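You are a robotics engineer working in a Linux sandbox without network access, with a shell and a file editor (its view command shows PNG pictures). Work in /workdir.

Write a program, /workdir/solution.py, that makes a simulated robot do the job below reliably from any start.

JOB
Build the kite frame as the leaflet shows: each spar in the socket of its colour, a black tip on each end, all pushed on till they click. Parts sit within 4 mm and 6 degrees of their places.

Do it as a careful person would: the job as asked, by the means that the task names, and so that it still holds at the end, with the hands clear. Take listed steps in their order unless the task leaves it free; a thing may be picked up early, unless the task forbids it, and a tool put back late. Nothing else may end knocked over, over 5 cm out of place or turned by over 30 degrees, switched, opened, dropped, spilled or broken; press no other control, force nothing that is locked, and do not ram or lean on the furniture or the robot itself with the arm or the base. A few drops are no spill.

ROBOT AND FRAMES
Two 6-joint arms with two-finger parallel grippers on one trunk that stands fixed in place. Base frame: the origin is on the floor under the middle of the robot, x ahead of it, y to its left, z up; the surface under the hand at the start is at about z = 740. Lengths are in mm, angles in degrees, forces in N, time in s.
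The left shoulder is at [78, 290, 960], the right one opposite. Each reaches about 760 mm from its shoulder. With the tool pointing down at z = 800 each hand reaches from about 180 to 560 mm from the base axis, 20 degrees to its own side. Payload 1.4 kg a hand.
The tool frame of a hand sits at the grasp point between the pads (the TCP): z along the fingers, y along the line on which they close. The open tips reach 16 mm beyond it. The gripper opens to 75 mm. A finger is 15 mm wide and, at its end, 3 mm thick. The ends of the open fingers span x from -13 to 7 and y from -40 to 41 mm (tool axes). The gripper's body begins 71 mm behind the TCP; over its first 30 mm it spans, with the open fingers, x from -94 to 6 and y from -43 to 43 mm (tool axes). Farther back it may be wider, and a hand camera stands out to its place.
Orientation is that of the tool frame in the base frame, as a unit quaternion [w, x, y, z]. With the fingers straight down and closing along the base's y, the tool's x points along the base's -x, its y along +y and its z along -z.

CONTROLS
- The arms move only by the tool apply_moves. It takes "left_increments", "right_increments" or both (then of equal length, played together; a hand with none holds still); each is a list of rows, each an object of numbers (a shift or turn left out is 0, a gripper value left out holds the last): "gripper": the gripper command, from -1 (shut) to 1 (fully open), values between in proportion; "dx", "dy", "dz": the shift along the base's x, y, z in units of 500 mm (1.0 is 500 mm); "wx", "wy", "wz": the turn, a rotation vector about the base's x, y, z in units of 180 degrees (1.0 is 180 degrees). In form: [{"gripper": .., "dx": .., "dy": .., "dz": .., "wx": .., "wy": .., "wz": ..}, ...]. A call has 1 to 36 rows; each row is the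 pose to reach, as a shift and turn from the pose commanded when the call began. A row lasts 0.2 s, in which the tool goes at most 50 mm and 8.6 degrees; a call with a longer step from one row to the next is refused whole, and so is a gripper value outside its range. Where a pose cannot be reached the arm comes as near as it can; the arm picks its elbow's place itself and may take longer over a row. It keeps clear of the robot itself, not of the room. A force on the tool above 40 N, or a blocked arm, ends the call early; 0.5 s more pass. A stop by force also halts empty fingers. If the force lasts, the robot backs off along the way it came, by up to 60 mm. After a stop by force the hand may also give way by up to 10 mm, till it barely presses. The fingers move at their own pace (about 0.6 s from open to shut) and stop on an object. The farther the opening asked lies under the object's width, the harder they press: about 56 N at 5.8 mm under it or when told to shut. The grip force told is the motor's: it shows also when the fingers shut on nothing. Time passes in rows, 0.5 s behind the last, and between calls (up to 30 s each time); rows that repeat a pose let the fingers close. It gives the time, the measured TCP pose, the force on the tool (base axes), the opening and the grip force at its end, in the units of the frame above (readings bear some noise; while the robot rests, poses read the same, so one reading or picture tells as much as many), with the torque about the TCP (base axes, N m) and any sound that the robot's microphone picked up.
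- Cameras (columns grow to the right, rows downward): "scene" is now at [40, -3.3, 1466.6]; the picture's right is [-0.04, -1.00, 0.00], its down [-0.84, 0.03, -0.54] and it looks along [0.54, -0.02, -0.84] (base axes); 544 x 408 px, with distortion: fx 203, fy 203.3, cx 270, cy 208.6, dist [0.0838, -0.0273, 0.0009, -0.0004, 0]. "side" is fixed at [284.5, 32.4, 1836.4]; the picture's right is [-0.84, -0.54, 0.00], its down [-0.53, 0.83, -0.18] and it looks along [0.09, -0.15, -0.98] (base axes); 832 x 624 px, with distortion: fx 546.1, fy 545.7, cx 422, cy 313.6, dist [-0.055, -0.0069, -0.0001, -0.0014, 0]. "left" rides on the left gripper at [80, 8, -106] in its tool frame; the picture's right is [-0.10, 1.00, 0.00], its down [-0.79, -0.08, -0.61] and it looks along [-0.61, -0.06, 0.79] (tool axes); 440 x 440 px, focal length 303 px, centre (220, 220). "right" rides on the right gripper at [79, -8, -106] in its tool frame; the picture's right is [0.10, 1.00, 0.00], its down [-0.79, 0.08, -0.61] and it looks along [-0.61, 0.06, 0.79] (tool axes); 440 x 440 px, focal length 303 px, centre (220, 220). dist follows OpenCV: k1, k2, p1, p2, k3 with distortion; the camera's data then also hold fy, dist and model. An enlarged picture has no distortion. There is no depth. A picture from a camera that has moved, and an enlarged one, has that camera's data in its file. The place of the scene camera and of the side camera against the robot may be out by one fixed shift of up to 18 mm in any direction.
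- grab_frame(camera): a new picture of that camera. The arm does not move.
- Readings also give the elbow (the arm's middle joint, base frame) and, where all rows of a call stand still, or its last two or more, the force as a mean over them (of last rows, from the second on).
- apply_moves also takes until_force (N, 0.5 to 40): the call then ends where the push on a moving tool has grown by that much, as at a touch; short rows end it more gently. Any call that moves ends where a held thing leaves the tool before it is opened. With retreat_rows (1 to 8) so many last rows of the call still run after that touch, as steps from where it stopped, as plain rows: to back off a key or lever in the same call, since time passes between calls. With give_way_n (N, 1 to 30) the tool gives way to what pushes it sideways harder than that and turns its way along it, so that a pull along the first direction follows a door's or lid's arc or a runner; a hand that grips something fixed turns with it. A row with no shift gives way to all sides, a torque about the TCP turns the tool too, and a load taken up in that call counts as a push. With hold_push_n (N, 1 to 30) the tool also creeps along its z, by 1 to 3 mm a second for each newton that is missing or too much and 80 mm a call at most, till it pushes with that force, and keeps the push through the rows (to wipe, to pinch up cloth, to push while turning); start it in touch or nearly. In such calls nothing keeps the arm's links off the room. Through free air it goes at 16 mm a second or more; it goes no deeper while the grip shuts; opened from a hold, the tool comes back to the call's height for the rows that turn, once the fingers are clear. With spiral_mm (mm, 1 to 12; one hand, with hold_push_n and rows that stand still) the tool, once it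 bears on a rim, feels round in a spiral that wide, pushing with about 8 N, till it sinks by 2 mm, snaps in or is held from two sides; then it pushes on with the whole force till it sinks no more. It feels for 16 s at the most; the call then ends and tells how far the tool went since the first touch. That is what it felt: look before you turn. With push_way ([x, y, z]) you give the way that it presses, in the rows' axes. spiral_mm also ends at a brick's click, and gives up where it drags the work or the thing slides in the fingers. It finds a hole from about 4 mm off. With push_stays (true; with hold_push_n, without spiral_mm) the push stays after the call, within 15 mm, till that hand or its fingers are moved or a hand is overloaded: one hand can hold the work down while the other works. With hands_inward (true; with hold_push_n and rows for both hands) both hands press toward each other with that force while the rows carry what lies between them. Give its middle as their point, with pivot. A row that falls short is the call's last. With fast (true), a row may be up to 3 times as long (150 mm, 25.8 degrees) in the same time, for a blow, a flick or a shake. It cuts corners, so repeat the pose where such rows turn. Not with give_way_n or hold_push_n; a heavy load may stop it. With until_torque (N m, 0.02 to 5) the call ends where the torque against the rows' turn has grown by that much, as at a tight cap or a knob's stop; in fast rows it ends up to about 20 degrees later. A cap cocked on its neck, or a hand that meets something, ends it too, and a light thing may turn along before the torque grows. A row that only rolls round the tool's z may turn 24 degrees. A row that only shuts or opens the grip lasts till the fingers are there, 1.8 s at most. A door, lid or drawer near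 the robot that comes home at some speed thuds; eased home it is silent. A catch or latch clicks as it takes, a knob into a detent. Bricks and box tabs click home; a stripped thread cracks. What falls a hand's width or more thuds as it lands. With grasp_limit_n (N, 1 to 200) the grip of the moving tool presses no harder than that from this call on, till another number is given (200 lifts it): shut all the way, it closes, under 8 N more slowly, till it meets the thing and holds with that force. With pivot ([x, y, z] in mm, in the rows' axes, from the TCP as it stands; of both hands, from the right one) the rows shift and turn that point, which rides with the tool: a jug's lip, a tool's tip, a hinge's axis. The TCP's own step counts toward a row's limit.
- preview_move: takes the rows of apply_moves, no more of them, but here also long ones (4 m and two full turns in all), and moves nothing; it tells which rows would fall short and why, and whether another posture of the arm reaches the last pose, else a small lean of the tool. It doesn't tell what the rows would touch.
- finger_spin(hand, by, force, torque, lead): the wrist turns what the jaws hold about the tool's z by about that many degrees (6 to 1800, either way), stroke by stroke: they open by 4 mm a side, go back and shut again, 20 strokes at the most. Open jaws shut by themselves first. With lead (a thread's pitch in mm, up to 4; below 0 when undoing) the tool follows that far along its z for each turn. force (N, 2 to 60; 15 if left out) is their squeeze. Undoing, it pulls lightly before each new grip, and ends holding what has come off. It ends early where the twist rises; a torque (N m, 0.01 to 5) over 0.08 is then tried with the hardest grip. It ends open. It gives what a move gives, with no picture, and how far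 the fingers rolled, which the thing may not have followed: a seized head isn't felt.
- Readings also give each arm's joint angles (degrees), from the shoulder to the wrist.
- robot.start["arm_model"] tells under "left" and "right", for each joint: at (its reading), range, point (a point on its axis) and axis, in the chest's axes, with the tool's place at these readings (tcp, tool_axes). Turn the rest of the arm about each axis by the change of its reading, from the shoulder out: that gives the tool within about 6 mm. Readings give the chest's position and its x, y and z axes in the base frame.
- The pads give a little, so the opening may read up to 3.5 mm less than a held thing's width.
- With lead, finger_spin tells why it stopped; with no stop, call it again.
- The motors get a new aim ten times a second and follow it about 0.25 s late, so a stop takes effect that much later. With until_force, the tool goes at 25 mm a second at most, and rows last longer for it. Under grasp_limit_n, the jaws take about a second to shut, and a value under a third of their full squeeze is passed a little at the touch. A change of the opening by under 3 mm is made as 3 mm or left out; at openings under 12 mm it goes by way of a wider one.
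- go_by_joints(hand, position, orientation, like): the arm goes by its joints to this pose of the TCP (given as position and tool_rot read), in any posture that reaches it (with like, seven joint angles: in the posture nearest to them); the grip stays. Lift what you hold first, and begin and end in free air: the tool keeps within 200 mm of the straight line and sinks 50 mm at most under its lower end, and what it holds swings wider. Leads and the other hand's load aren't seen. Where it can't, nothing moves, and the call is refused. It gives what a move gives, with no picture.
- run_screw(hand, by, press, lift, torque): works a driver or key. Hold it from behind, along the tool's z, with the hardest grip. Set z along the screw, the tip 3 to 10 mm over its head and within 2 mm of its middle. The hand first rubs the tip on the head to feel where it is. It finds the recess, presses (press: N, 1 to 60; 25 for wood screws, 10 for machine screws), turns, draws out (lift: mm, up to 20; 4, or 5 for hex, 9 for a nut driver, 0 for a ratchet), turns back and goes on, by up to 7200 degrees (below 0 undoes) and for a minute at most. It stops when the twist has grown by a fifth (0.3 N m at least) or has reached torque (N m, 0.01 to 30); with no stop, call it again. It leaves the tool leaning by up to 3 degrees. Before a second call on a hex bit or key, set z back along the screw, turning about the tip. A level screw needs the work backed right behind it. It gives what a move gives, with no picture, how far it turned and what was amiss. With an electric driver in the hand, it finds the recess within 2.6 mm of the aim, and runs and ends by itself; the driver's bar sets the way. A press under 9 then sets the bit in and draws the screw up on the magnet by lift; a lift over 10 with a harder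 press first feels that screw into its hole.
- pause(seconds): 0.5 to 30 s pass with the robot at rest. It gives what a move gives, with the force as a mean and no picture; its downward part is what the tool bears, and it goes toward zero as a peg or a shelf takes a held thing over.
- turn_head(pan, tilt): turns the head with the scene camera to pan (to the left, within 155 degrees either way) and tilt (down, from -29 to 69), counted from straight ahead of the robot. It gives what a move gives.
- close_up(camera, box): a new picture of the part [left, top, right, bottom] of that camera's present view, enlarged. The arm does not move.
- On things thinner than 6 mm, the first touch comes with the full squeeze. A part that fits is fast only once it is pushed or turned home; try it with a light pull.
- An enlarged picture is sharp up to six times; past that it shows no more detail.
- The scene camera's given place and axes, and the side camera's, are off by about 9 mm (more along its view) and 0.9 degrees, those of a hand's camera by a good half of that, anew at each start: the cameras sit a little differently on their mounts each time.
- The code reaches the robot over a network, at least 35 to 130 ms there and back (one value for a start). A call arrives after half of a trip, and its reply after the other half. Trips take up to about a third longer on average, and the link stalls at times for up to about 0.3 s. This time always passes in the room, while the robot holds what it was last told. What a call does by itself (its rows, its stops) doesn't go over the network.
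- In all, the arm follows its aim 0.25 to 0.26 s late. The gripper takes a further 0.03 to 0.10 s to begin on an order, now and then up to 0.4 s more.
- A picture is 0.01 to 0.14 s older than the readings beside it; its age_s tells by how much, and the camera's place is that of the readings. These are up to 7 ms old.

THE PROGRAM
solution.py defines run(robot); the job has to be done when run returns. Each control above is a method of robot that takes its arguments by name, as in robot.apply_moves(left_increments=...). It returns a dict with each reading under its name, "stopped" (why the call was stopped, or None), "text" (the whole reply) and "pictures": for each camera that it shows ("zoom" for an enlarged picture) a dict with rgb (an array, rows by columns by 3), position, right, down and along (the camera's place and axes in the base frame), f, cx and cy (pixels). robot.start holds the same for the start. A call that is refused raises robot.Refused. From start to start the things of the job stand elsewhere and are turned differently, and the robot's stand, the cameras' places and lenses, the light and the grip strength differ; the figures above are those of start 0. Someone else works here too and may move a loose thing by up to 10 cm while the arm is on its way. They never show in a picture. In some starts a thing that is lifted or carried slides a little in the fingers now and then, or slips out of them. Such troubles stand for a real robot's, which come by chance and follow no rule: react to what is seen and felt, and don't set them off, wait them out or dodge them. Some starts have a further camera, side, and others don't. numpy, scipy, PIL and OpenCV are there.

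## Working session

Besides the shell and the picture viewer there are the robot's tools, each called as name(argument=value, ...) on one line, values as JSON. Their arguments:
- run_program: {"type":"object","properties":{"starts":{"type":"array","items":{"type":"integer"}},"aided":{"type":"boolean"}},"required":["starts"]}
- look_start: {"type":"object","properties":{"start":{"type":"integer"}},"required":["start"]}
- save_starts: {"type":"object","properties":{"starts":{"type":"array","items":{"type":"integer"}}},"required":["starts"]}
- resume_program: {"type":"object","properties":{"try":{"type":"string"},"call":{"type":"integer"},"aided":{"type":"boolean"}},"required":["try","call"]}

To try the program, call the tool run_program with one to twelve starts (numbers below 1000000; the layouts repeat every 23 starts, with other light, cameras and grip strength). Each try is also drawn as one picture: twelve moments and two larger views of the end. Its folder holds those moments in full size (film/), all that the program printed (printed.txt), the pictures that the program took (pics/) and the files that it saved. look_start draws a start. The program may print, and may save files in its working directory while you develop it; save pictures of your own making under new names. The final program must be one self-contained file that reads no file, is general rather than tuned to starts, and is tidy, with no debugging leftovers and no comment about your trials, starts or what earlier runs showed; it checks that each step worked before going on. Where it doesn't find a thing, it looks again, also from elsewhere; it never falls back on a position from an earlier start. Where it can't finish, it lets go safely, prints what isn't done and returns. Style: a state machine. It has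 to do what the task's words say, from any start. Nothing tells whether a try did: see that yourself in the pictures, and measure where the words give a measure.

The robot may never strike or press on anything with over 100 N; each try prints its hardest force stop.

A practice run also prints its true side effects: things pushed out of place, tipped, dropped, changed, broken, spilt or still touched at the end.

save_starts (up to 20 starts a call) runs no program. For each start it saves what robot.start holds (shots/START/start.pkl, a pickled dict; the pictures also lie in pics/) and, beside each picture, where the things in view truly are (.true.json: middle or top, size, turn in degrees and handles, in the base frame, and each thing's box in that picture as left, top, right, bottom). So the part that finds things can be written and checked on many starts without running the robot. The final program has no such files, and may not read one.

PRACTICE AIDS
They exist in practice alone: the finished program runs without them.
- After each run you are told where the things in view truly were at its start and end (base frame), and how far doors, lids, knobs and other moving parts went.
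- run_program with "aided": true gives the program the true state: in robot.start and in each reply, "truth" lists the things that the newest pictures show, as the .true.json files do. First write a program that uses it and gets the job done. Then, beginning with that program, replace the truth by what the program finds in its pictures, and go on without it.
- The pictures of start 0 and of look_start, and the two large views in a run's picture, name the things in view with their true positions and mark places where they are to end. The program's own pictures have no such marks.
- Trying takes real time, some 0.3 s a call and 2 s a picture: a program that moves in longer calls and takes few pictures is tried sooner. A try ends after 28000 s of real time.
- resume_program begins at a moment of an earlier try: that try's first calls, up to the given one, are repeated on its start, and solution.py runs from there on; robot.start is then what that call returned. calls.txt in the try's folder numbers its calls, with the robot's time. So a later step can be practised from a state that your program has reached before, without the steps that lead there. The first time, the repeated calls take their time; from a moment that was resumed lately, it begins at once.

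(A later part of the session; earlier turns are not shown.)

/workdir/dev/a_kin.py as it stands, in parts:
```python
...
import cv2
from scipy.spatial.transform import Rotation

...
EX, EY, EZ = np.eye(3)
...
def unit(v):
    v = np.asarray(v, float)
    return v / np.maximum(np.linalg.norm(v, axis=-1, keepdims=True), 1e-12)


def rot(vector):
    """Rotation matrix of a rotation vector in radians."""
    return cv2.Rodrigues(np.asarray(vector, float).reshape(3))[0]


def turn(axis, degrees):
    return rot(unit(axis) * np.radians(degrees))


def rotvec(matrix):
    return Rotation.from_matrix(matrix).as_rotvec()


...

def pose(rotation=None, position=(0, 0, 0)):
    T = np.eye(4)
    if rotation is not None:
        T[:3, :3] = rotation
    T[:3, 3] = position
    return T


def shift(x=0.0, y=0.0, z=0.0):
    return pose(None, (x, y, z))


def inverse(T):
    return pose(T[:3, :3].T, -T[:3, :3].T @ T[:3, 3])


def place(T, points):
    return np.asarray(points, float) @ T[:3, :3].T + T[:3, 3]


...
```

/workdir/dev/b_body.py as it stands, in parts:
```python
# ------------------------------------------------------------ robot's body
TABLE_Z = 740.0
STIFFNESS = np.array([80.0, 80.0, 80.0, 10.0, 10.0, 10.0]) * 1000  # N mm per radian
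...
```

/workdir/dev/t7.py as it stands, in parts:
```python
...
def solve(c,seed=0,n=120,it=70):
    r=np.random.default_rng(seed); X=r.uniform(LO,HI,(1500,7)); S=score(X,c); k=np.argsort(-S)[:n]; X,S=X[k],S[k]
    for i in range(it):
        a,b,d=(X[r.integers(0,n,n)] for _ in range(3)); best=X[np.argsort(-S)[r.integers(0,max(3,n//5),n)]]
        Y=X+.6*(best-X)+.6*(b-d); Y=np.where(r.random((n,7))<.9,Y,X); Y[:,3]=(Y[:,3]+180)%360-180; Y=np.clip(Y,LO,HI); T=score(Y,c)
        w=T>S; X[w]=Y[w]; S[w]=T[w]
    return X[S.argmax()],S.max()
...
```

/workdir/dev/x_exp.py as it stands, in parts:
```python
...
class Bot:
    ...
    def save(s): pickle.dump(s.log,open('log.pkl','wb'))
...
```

View /workdir/pics/m.png

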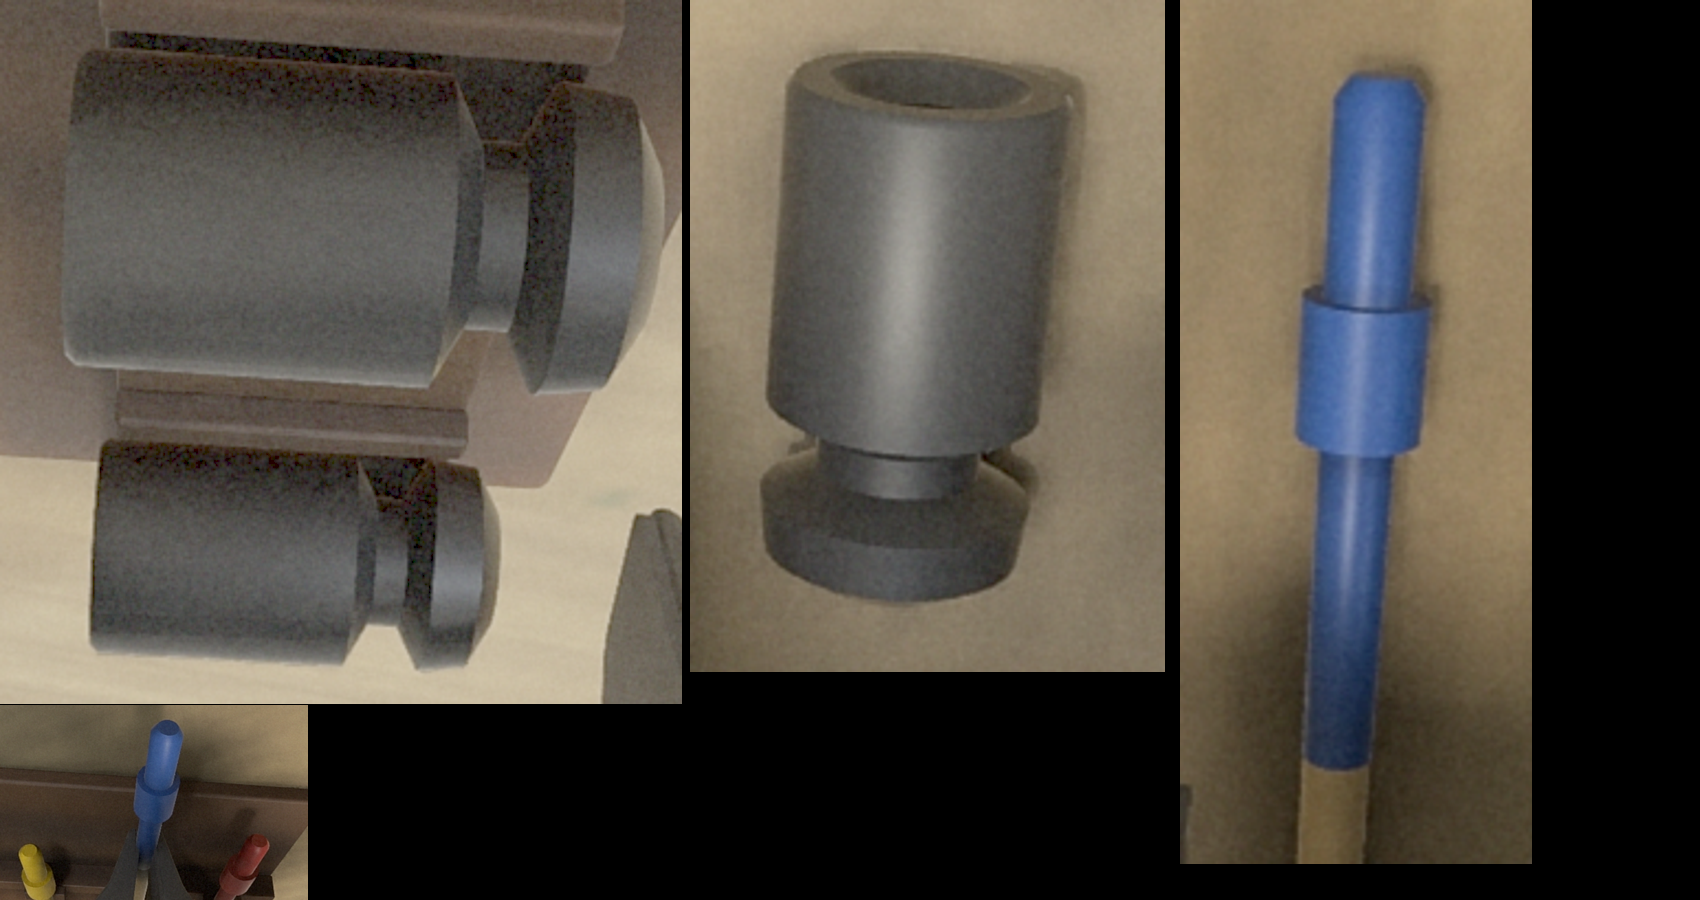

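```bash
cd /workdir; cat > dev/d_shapes.py <<'E'

# ------------------------------------------------- shapes as a camera sees them
class Shape:
    """Convex solids, each of one kind of surface, and the rims and sides of those that are round."""

    def __init__(self):
        self.solids, self.rims, self.sides = [], [], []

    def block(self, kind, corners):
        planes = np.unique(ConvexHull(corners).equations.round(4), axis=0)
        self.solids.append((kind, planes))
        return self

    def box(self, kind, low, high):
        return self.block(kind, np.array(list(itertools.product(*zip(low, high))), float))

    def lathe(self, kind, profile, T=np.eye(4), rims=True):
        """Adds a body of revolution about the x of T; the profile lists (distance along, radius)."""
        angles = np.linspace(0, 2 * np.pi, 24, endpoint=False)
        for (s0, r0), (s1, r1) in zip(profile, profile[1:]):
            if s1 > s0:
                self.block(kind, place(T, [[s, r * np.cos(a), r * np.sin(a)]
                                           for s, r in ((s0, r0), (s1, r1)) for a in angles]))
                if s1 - s0 > 1.2:
                    self.sides.append((kind, T, s0, r0, s1, r1))
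        self.rims += [(kind, T, s, r) for s, r in profile if rims]
        return self

    def edges(self, eye, spacing):
        """Points on the rims and on the sides' outlines as seen from `eye`, with tangents and kinds."""
        points, tangents, kinds = [], [], []

        def add(kind, T, local, along):
            points.append(place(T, local))
            tangents.append(unit(along) @ T[:3, :3].T)
            kinds.extend([kind] * len(local))

        for kind, T, s, r in self.rims:
            a = np.linspace(0, 2 * np.pi, max(8, int(2 * np.pi * r / spacing)), endpoint=False)
            add(kind, T, np.column_stack([s + 0 * a, r * np.cos(a), r * np.sin(a)]),
                np.column_stack([0 * a, -np.sin(a), np.cos(a)]))
        for kind, T, s0, r0, s1, r1 in self.sides:
            x, y, z = place(inverse(T), eye)
            cosine = (r0 + (r1 - r0) * (x - s0) / (s1 - s0)) / max(np.hypot(y, z), 1e-6)
            count = max(1, round((s1 - s0) / spacing))
            for sign in (-1, 1) if abs(cosine) < 1 else ():
                a = np.arctan2(z, y) + sign * np.arccos(cosine)
                start, end = (np.array([s, r * np.cos(a), r * np.sin(a)]) for s, r in ((s0, r0), (s1, r1)))
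                part = (np.arange(count)[:, None] + 0.5) / count
                add(kind, T, start + part * (end - start), np.tile(end - start, (count, 1)))
        return np.vstack(points), np.vstack(tangents), np.array(kinds)


def cast(bodies, rays):
    """What rays from the origin meet first among (shape, pose) pairs: its kind and its distance."""
    nearest, kinds = np.full(len(rays), np.inf), np.full(len(rays), 'nothing')
    for shape, T in bodies:
        eye, ways = inverse(T)[:3, 3], rays @ T[:3, :3]
        for kind, planes in shape.solids:
            slope = ways @ planes[:, :3].T
            slope[slope == 0] = 1e-12
            reach = -(planes[:, :3] @ eye + planes[:, 3]) / slope
            enter = np.where(slope < 0, reach, 0).max(1)
            hit = (enter < np.where(slope > 0, reach, np.inf).min(1)) & (enter < nearest)
            nearest[hit], kinds[hit] = enter[hit], kind
    return kinds, nearest


def cross_shape():
    shape = Shape().box('white', (-13, -13, -10), (13, 13, 10)).box('white', (-11, -4, 10), (11, 4, 24))
    for colour, yaw in SOCKET_YAW.items():
        shape.lathe(colour, [(13, SOCKET_RADIUS), (SOCKET_MOUTH, SOCKET_RADIUS), (SOCKET_MOUTH, 6.0)],
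                    pose(turn(EZ, yaw)))
    return shape


def spar_shape(colour):
    shape = Shape().lathe(colour, PLUG_PROFILE)
    return shape.lathe('wood', [(PLUG_PROFILE[-1][0], 3.0), (95, 3.0)], rims=False)


def finger_shape(opening):
    """Both fingers, a little too large, as things that hide others."""
    shape = Shape()
    corners = np.array([[8, 0, 17], [-4, 0, 17], [8, 4, 17], [-4, 4, 17], [8, 0, -48], [8, 26, -48],
                        [-72, 0, -48], [-72, 20, -48]], float) + [0, opening / 2 - 0.3, 0]
    shape.block('finger', corners).block('finger', corners * [1, -1, 1])
    return shape.box('finger', (-94, -68, -80), (6, 68, -48))


SOCKET_RADIUS = 8.75
PLUG_PROFILE = [(0, 2.2), (1.5, 3.5), (16, 3.5), (16, 5.0), (26, 5.0), (26, 3.1), (51, 3.1)]
TIP_PROFILE = [(0, 5.0), (0, 7.0), (17, 7.0), (18.5, 4.2), (20.5, 4.2), (22, 7.0), (25, 6.4), (26, 3.0)]
END_PROFILE = [(-70, 3.0), (-1, 3.0), (0, 2.2)]
SHAPES = {colour: spar_shape(colour) for colour in SPAR_LENGTH}
SHAPES.update(cross=cross_shape(), tip=Shape().lathe('black', TIP_PROFILE), end=Shape().lathe('wood', END_PROFILE))
SHAPES['end'].rims.pop(0)
E
cat > dev/e_vision.py <<'E'

# ------------------------------------------------------------------ vision
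def step(x):
    return 1 / (1 + np.exp(-np.clip(x, -30, 30)))


def sample(image, pixels):
    """Interpolated values of an image at a two-dimensional array of pixel positions."""
    return cv2.remap(image, np.asarray(pixels, np.float32), None, cv2.INTER_LINEAR, borderMode=cv2.BORDER_REPLICATE)


def table_tint(rgb):
    """The table top's red and blue against its green, as logarithms, in a picture that shows it."""
    values = np.log(np.asarray(rgb, float).reshape(-1, 3) + 1)
    tint = values[:, [0, 2]] - values[:, [1]]
    wood = (np.abs(tint - TABLE_TINT) < (0.2, 0.15)).all(1) & (values[:, 1] > 4)
    return np.median(tint[wood], axis=0) if wood.mean() > 0.03 else TABLE_TINT


class View:
    """A picture without distortion, with its camera's pose and what kind of surface each pixel shows."""

    def __init__(self, picture, tint, offset=(0, 0, 0)):
        axes = np.column_stack([picture['right'], picture['down'], picture['along']])
        self.T = pose(Rotation.from_matrix(axes).as_matrix(), np.add(picture['position'], offset))
        self.rgb = np.asarray(picture['rgb'], np.float32)
        self.f, self.centre = float(picture['f']), np.array([picture['cx'], picture['cy']], float)
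        self.size = np.array(self.rgb.shape[1::-1])
        self.tint, self.maps = tint, {}

    def project(self, points):
        """Pixels of points given in the camera's own frame."""
        return self.centre + self.f * points[..., :2] / np.maximum(points[..., 2:], 1.0)

    def rays(self, pixels):
        return unit(np.concatenate([(pixels - self.centre) / self.f, np.ones_like(pixels[..., :1])], -1))

    def inside(self, pixels, border=0):
        return ((pixels >= border) & (pixels <= self.size - 1 - border)).all(-1)

    def kind(self, name):
        """How surely each pixel shows the named kind of surface, from 0 to 1."""
        if not self.maps:
            gain = np.exp(np.insert(TABLE_TINT - self.tint, 1, 0)).astype(np.float32)
            r, g, b = np.log(cv2.GaussianBlur(self.rgb, (0, 0), 0.9) * gain + 2).transpose(2, 0, 1)
            dim = np.log(cv2.GaussianBlur(self.rgb, (0, 0), 1.4) * gain + 2)
            warmth, redness = dim[..., 0] - dim[..., 2], dim[..., 0] - dim[..., 1]
            wood = step((r - b - 0.33) / 0.04) * step((g - b - 0.15) / 0.04) * step((0.95 - g + b) / 0.08)
            self.maps = {
                'red': step((r - g - 0.72) / 0.08),
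                'green': step((g - r - 0.25) / 0.08) * step((g - b - 0.1) / 0.05),
                'blue': step((b - r - 0.25) / 0.08) * step((b - g - 0.1) / 0.05),
                'yellow': step((g - b - 0.9) / 0.08) * step((0.6 - r + g) / 0.05),
                'wood': wood * step((0.42 - np.abs(r - g)) / 0.03) * step((r - g - 0.03) / 0.03),
                'black': step((0.36 - np.abs(warmth)) / 0.04) * step((0.22 - np.abs(redness)) / 0.04)
                * step((4.85 - dim[..., 1]) / 0.1),
                'brown': step((redness - 0.33) / 0.03) * step((4.6 - dim[..., 1]) / 0.1)}
        return self.maps[name]


class Outline:
    """The edges of a shape that a view should show, the shape standing at T in the camera's frame."""

    def __init__(self, view, shape, T, others):
        scale = view.f / max(T[2, 3], 30.0)
        points, tangents, kinds = shape.edges(inverse(T)[:3, 3], max(1.0, 5 / scale))
        self.points, self.tangents = points, tangents
        pixels, normals = self.seen(view, T)
        bodies = [(shape, T)] + list(others)
        clear = cast(bodies, view.rays(pixels))[1] > np.linalg.norm(place(T, points), axis=1) - 0.7
        gap = max(2.0, 0.3 * scale) * normals
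        behind, ahead = (cast(bodies, view.rays(pixels + sign * gap))[0] for sign in (-1, 1))
        keep = clear & ((behind == kinds) | (ahead == kinds)) & (behind != 'finger') & (ahead != 'finger')
        self.points, self.kinds = points[keep], kinds[keep]
        self.tangents = (tangents * np.where(behind == kinds, 1, -1)[:, None])[keep]
        self.outer = (behind != ahead)[keep]

    def seen(self, view, T):
        """Pixels of the edge points and their normals, which point out of the shape."""
        points = place(T, self.points)
        pixels = view.project(points)
        along = unit(view.project(points + 0.1 * self.tangents @ T[:3, :3].T) - pixels)
        return pixels, along[:, ::-1] * [1, -1]


def find_edges(view, outline, T, reach):
    """The likeliest edge within `reach` pixels of each outline point: its pixel, normal and certainty."""
    pixels, normals = outline.seen(view, T)
    steps = np.arange(-int(reach) - 5, int(reach) + 6)
    lines = pixels[:, None] + steps[:, None] * normals[:, None]
    along = normals[:, None, ::-1] * [1, -1]
    colours = np.mean([sample(view.rgb, lines + k * along) for k in (-3, -1.5, 0, 1.5, 3)], axis=0)
    own = np.zeros(lines.shape[:2], np.float32)
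    for kind in set(outline.kinds):
        own[outline.kinds == kind] = sample(view.kind(kind), lines[outline.kinds == kind])

    def at(values, offset):
        return values[:, 4 + offset:values.shape[1] - 4 + offset]

    slope = (at(colours, 1) - at(colours, -1)) - 0.125 * (at(colours, 4) - at(colours, -4))
    sharp = np.linalg.norm(slope, axis=2) / (at(colours, 0).mean(2) + 40)
    inner, outer = at(own, -3), at(own, 3)
    fits = np.where((outline.kinds == 'wood')[:, None], inner,
                    np.where(outline.outer[:, None], inner * (1 - outer), 0.6 * inner * outer))
    peak = (sharp >= np.roll(sharp, 1, 1)) & (sharp >= np.roll(sharp, -1, 1)) & view.inside(at(lines, 0), 4)
    peak[:, [0, -1]] = False
    certainty = peak * fits * sharp ** 2 / (sharp ** 2 + 0.04 ** 2)
    best = (certainty * np.exp(-0.7 * (steps[4:-4] / reach) ** 2)).argmax(1).clip(1, sharp.shape[1] - 2)
    rows = np.arange(len(best))
    before, here, after = (sharp[rows, best + k] for k in (-1, 0, 1))
    offset = steps[4:-4][best] + np.clip(0.5 * (after - before) / np.maximum(2 * here - before - after, 1e-6), -1, 1)
    return pixels + offset[:, None] * normals, normals, certainty[rows, best]


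def nudged(T, change):
    """A pose shifted and turned about its own origin by six numbers (mm, radians)."""
    return pose(rot(change[3:]) @ T[:3, :3], T[:3, 3] + change[:3])


def difference(A, B):
    return np.concatenate([A[:3, 3] - B[:3, 3], rotvec(A[:3, :3] @ B[:3, :3].T)])


def fit_edges(view, outline, T, prior, weight, reaches):
    """Draws a pose onto the picture's edges; gives it with its information matrix and its support."""
    for reach in reaches:
        targets, normals, certainty = find_edges(view, outline, T, reach)
        for _ in range(3):
            points = place(T, outline.points)
            pixels = view.project(points)
            miss = ((targets - pixels) * normals).sum(1)
            pull = np.column_stack([normals * view.f, -(normals * (pixels - view.centre)).sum(1)]) / points[:, 2:]
            J = np.hstack([pull, np.cross(points - T[:3, 3], pull)])
            spread = max(0.7, 0.25 * reach)
            trust = certainty / (1 + (miss / spread) ** 2) / spread ** 2
            information = J.T @ (trust[:, None] * J)
            T = nudged(T, np.linalg.solve(information + weight, J.T @ (trust * miss) - weight @ difference(T, prior)))
    counted = outline.outer & view.inside(pixels, 5)
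    support = (certainty * (np.abs(miss) < 1.6))[counted].sum() / max(counted.sum(), 25)
    return T, information, support


def edge_fields(view, kinds, blur, stride, margin):
    """Per kind of surface, two thinned-out maps that tell where its edges run and which way they face."""
    fields = {}
    for kind in kinds:
        if kind == 'wood':
            light = np.log(cv2.GaussianBlur(view.rgb.mean(2), (0, 0), 1.0) + 40)
            light -= cv2.GaussianBlur(light, (0, 0), 2.5)
            slope = (cv2.Sobel(light, -1, 1, 0) + 1j * cv2.Sobel(light, -1, 0, 1)) / 8
            field = slope ** 2 / (np.abs(slope) ** 2 + 0.005 ** 2) * cv2.dilate(view.kind(kind), np.ones((5, 5))) / 3
        else:
            field = (cv2.Sobel(view.kind(kind), -1, 1, 0) + 1j * cv2.Sobel(view.kind(kind), -1, 0, 1)) / -8
        pair = cv2.GaussianBlur(np.dstack([field.real, field.imag]).astype(np.float32), (0, 0), blur) * 2.5 * blur
        pair = np.dstack([np.clip(pair, -1, 1), np.full(pair.shape[:2], -0.2, np.float32)])[::stride, ::stride]
        fields[kind] = np.pad(pair, ((margin, margin), (margin, margin), (0, 0)))
    return fields


def rough_poses(view, outline, prior, spread, tilt, count=3):
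    """Poses near the prior whose outline, slid over the picture, matches it best."""
    middle = place(prior, outline.points.mean(0))
    scale = view.f / middle[2]
    blur = float(np.clip(0.6 * scale, 2.0, 6.0))
    stride = int(blur)
    span = int(min(spread * scale, 260) / stride) + 1
    chosen = np.flatnonzero(outline.outer)
    chosen = chosen[::len(chosen) // 70 + 1]
    fields = edge_fields(view, set(outline.kinds[chosen]), blur, stride, 2 * span)
    offsets = np.arange(-span, span + 1) * stride
    penalty = 0.08 * (offsets[:, None] ** 2 + offsets ** 2) / (spread * scale) ** 2
    ray, found = unit(middle), []
    for spin, depth in itertools.product(np.linspace(-tilt, tilt, 2 * int(tilt / 3.5) + 3), (-0.6, 0, 0.6)):
        R = turn(ray, spin)
        T = pose(R, middle + depth * min(spread, 25) * ray - R @ middle) @ prior
        pixels, normals = outline.seen(view, T)
        score = np.zeros((2 * span + 1, 2 * span + 1), np.float32)
        for i in chosen:
            field, (nx, ny) = fields[outline.kinds[i]], normals[i]
            u, v = np.round(pixels[i] / stride).astype(int) + span
            window = field[max(v, 0):v + 2 * span + 1, max(u, 0):u + 2 * span + 1]
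            if min(u, v) >= 0 and window.shape[:2] == score.shape:
                facing = (nx * nx - ny * ny, 2 * nx * ny) if outline.kinds[i] == 'wood' else (nx, ny)
                score += window @ np.array([*facing, 1], np.float32)
        score = score / len(chosen) - penalty - 0.02 * (spin / tilt) ** 2
        v, u = np.unravel_index(score.argmax(), score.shape)
        towards = view.rays(view.project(middle) + [offsets[u], offsets[v]])
        found.append((score[v, u], pose(None, (towards - ray) * np.linalg.norm(middle)) @ T))
    return [T for _, T in sorted(found, key=lambda item: -item[0])[:count]], blur


Fit = collections.namedtuple('Fit', 'T information support')


def track(view, shape, expected, spread, tilt, others=()):
    """Finds a shape within about `spread` mm and `tilt` degrees of where it is expected (base frame)."""
    to_camera = inverse(view.T)
    prior = to_camera @ expected
    others = [(other, to_camera @ T) for other, T in others]
    if prior[2, 3] < 30:
        return Fit(expected, np.zeros((6, 6)), 0.0)
    outline = Outline(view, shape, prior, others)
    if outline.outer.sum() < 8:
        return Fit(expected, np.zeros((6, 6)), 0.0)
    weight = np.diag(np.repeat([3 / spread, 3 / np.radians(tilt)], 3) ** 2)
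    starts, blur = rough_poses(view, outline, prior, spread, tilt)
    fits = []
    for T in starts:
        for reaches in ((3 * blur, 2 * blur), (1.5 * blur, 4), (3, 2.5)):
            outline = Outline(view, shape, T, others)
            if outline.outer.sum() < 8:
                break
            T, information, support = fit_edges(view, outline, T, prior, weight, reaches)
        else:
            fits.append(Fit(view.T @ T, information, support))
    return max(fits, key=lambda fit: fit.support, default=Fit(expected, np.zeros((6, 6)), 0.0))
E
sed -i '1s/.*/import collections\nimport itertools\n\nimport numpy as np/; s/^from scipy.spatial.transform import Rotation/from scipy.spatial import ConvexHull\nfrom scipy.spatial.transform import Rotation/' dev/a_kin.py
sed -i 's/^TABLE_Z = 740.0/TABLE_Z = 740.0/' dev/b_body.py
sed -i 's/^def step(x):/TABLE_TINT = np.array([0.20, -0.37])\n\n\ndef step(x):/' dev/e_vision.py
cat > dev/vlib.py <<'E'
import json,pickle,glob,time,sys,os
for f in ('a_kin','b_body','c_parts','d_shapes','e_vision'): exec(open(f'/workdir/dev/{f}.py').read())
from PIL import Image
np.set_printoptions(precision=2,suppress=True,linewidth=200)
def loadpic(f):
    d=json.load(open(f[:-4]+'.json')); d['rgb']=np.array(Image.open(f).convert('RGB')); return d
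def draw(view,items,others=(),s=2,gam=.7):
    im=cv2.resize(((view.rgb/255)**gam*255).astype(np.uint8),None,fx=s,fy=s,interpolation=cv2.INTER_CUBIC)
    C=inverse(view.T)
    for shape,T,col in items:
        o=Outline(view,shape,C@T,[(a,C@b) for a,b in others]); px,n=o.seen(view,C@T)
        for p,k in zip(px,o.outer):
            cv2.circle(im,tuple(int(round(x)) for x in ((p+.5)*s-.5)*4),4,col if k else (255,255,0),-1,cv2.LINE_AA,2)
    return im
def sheet(ims,cols,f='/workdir/pics/m.png'):
    h=max(i.shape[0] for i in ims); w=max(i.shape[1] for i in ims); M=np.zeros((h*-(-len(ims)//cols),w*cols,3),np.uint8)
    for k,i in enumerate(ims): M[k//cols*h:k//cols*h+i.shape[0],k%cols*w:k%cols*w+i.shape[1]]=i
    Image.fromarray(M).save(f)
def toolT(r,h):
    q=r[h+'_tool_rot']; return pose(Rotation.from_quat([q[1],q[2],q[3],q[0]]).as_matrix(),r[h+'_position'])
def dirn(a): return turn(EZ,a)@EX
E
cat runs/016_start0/pics/033_zoom.json; head -12 dev/a_kin.py; cat > dev/t9.py <<'E'
exec(open('/workdir/dev/vlib.py').read())
d='runs/016_start0/pics/'; tint=np.array([.16,-.34])
def tip(c,yaw): return pose(turn(EZ,yaw+90),c)@shift(-13)
def spar(c,yaw,L): return pose(turn(EZ,yaw+90),c)@shift(-L/2)
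cases=[('005','tip',tip([445,-378,761],22)),('008','tip',tip([405,-394,761],22)),('025','tip',tip([332,-96,747],59)),('031','tip',tip([332,-96,747],59)),('033','tip',tip([332,-96,747],59)),
('051','blue',spar([536,-194,759],-123,241)),('051','yellow',spar([510,-218,759],-123,116)),('070','blue',spar([260,8,744],9,241)),('072','blue',spar([260,8,744],9,241))]
ims=[]
for n,k,T in cases:
    v=View(loadpic(d+n+'_zoom.png'),tint); t=time.time(); f=track(v,SHAPES[k],T,20,12)
    print(n,k,'sup %.2f'%f.support,'d',f.T[:3,3]-T[:3,3],'axis',np.degrees(f.T[:3,0]@T[:3,:3])[1:],'%.2fs'%(time.time()-t))
    ims.append(draw(v,[(SHAPES[k],f.T,(0,255,0))],s=1.3))
sheet(ims,3)
E
python dev/t9.py
```

```text
{"position": [373.6, -110.6, 882.5], "right": [-0.4288, -0.9032, 0.0172], "down": [-0.83, 0.4015, 0.387], "along": [-0.3564, 0.1517, -0.9219], "f": 951.3, "cx": 220.0, "cy": 345.7, "age_s": 0.045}import collections
import itertools

import numpy as np
import cv2
from scipy.spatial import ConvexHull
from scipy.spatial.transform import Rotation

# ---------------------------------------------------------------- geometry
EX, EY, EZ = np.eye(3)
SIDE = {'left': 1.0, 'right': -1.0}
OTHER = {'left': 'right', 'right': 'left'}
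005 tip sup 0.48 d [-0.96  0.71 -0.6 ] axis [-0.12 -1.37] 0.22s
008 tip sup 0.43 d [-2.01 -0.2   1.79] axis [ 1.18 -0.6 ] 0.22s
025 tip sup 0.45 d [ 0.71 -0.45 -0.33] axis [ 0.17 -1.01] 0.18s
031 tip sup 0.58 d [-0.13  1.06 -5.95] axis [ 1.33 -1.76] 0.20s
033 tip sup 0.41 d [-3.41  2.77 -8.53] axis [-0.92  7.23] 0.21s
051 blue sup 0.85 d [-3.42  2.21  5.64] axis [ 0.49 -0.42] 0.25s
051 yellow sup 0.82 d [-6.33  6.71 10.  ] axis [ 0.67 -0.02] 0.22s
070 blue sup 0.87 d [ 2.22 -1.36  2.85] axis [0.39 4.47] 0.22s
072 blue sup 0.87 d [ 1.74 -0.76 12.9 ] axis [1.11 1.79] 0.24s
```

View /workdir/pics/m.png

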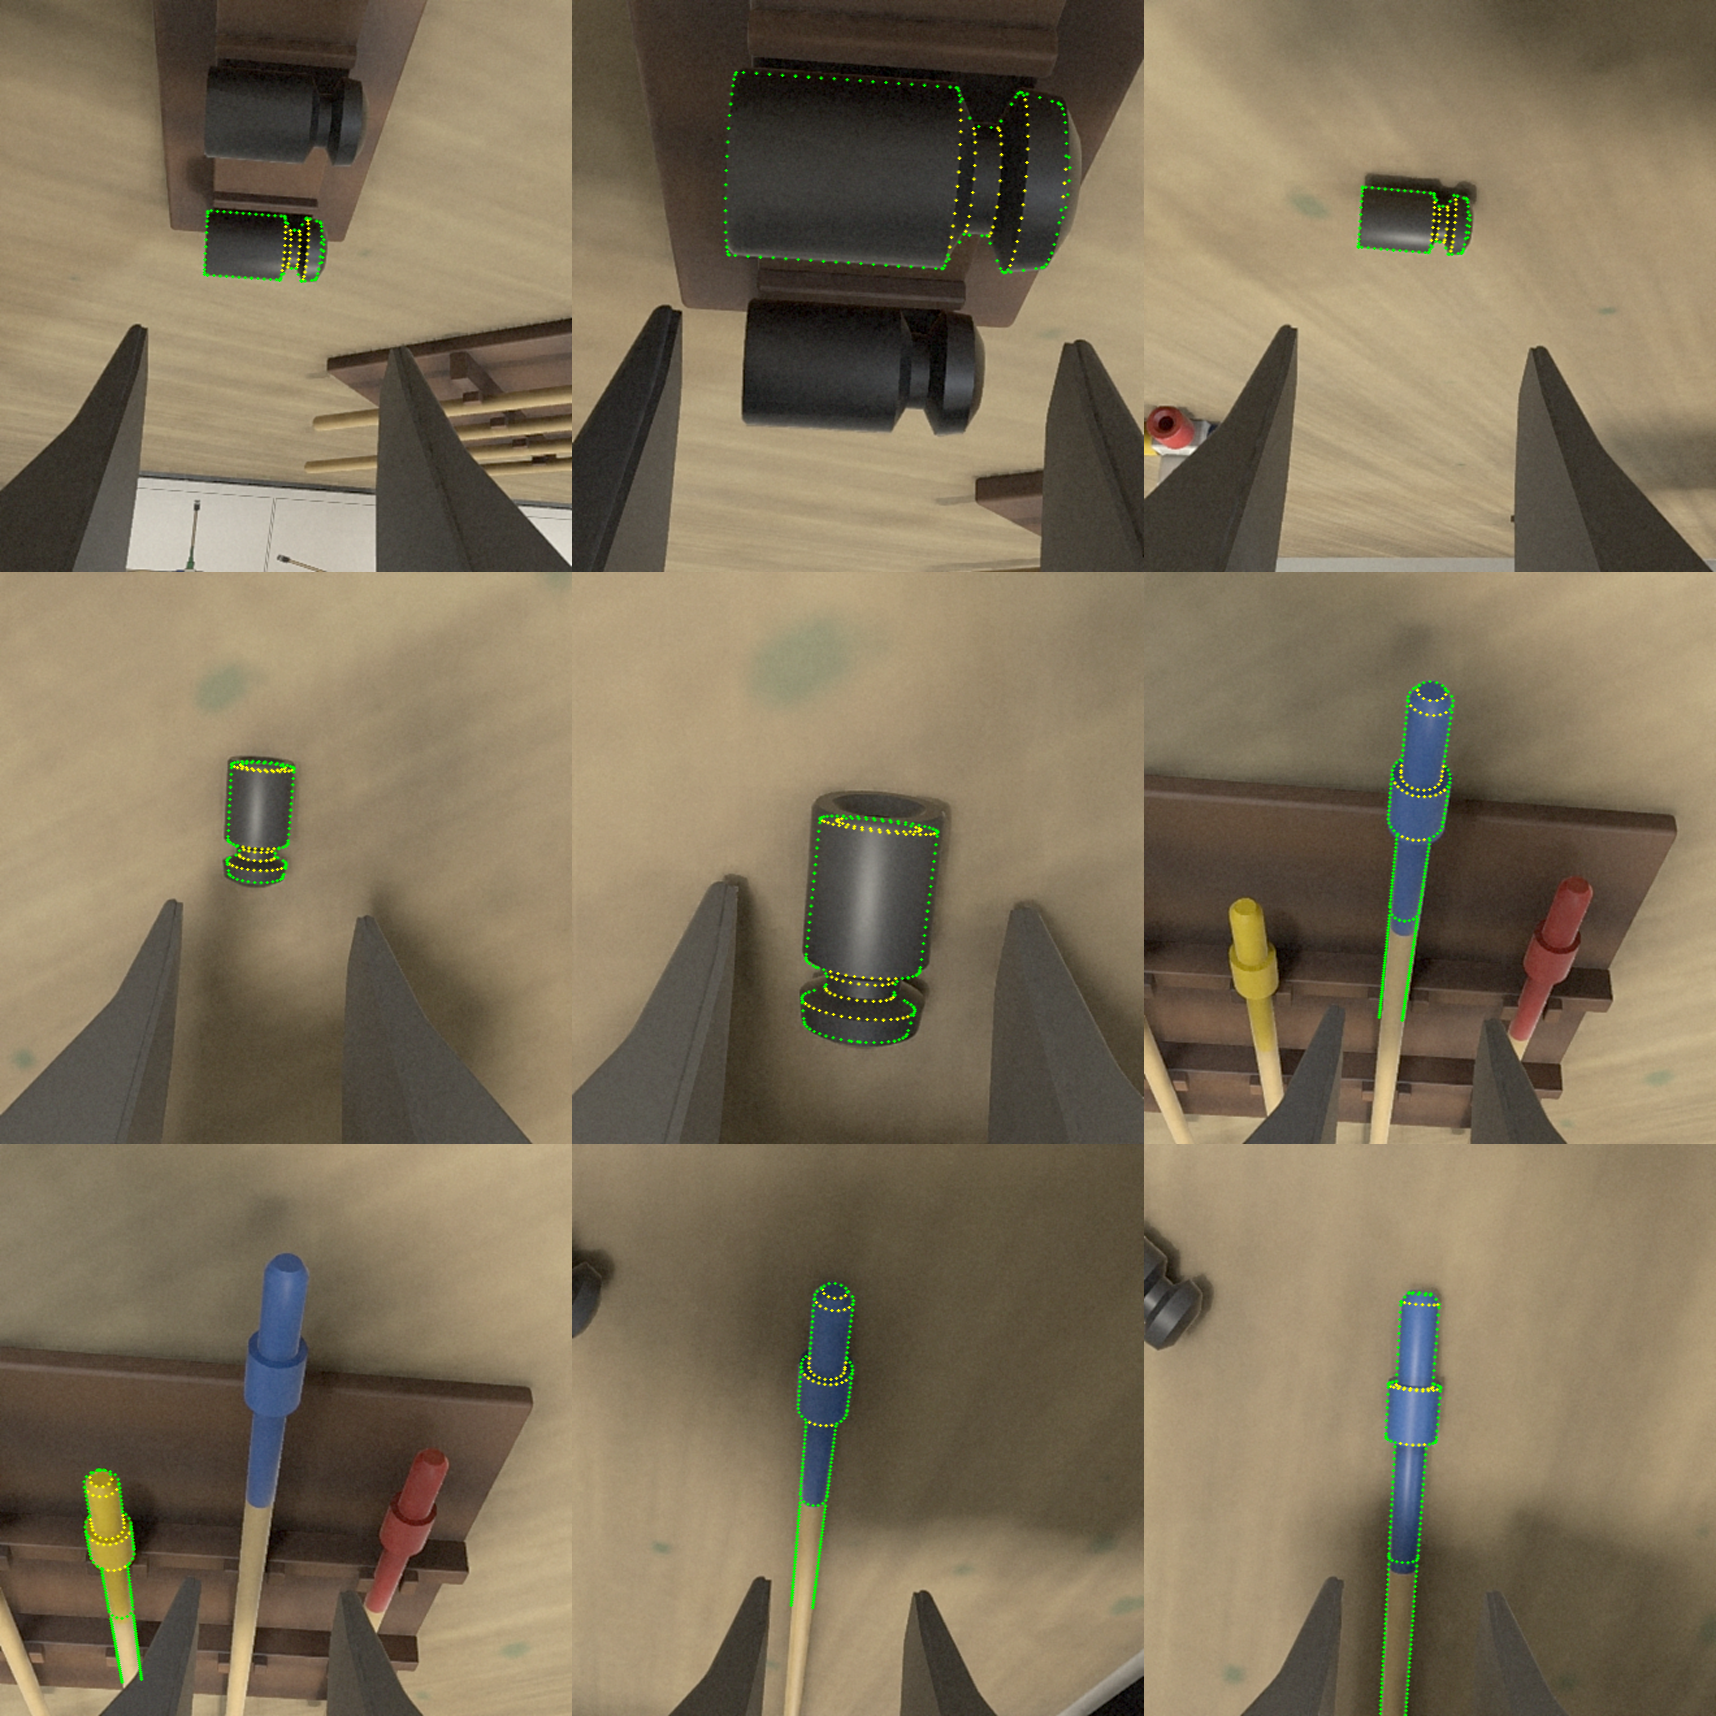

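```bash
cd /workdir; ls; ls dev runs | head -80; wc -l dev/*.py
```

```text
dev
pics
runs
shots
solution.py
start0
summ.py
dev:
a_kin.py
b_body.py
base0.py
c_parts.py
d_shapes.py
e1.py
e2.py
e3.py
e4.py
e5.py
e6.py
e_vision.py
kin0.py
last.sh
mont.py
t1.py
t2.py
t3.py
t4.py
t5.py
t6.py
t7.py
t8.py
t9.py
vlib.py
x_exp.py

runs:
003_start0
004_start0
005_start0
006_start0
007_start0
008_start0
009_start0
010_start0
011_start0
012_start0
013_start0
014_start0
015_start0
016_start0
  164 dev/a_kin.py
   41 dev/b_body.py
   48 dev/base0.py
   23 dev/c_parts.py
   97 dev/d_shapes.py
   30 dev/e1.py
   39 dev/e2.py
   37 dev/e3.py
    8 dev/e4.py
   23 dev/e5.py
   52 dev/e6.py
  219 dev/e_vision.py
   15 dev/kin0.py
   13 dev/mont.py
   20 dev/t1.py
   25 dev/t2.py
   45 dev/t3.py
   18 dev/t4.py
   23 dev/t5.py
   26 dev/t6.py
   83 dev/t7.py
   21 dev/t8.py
   12 dev/t9.py
   21 dev/vlib.py
   62 dev/x_exp.py
 1165 total
```

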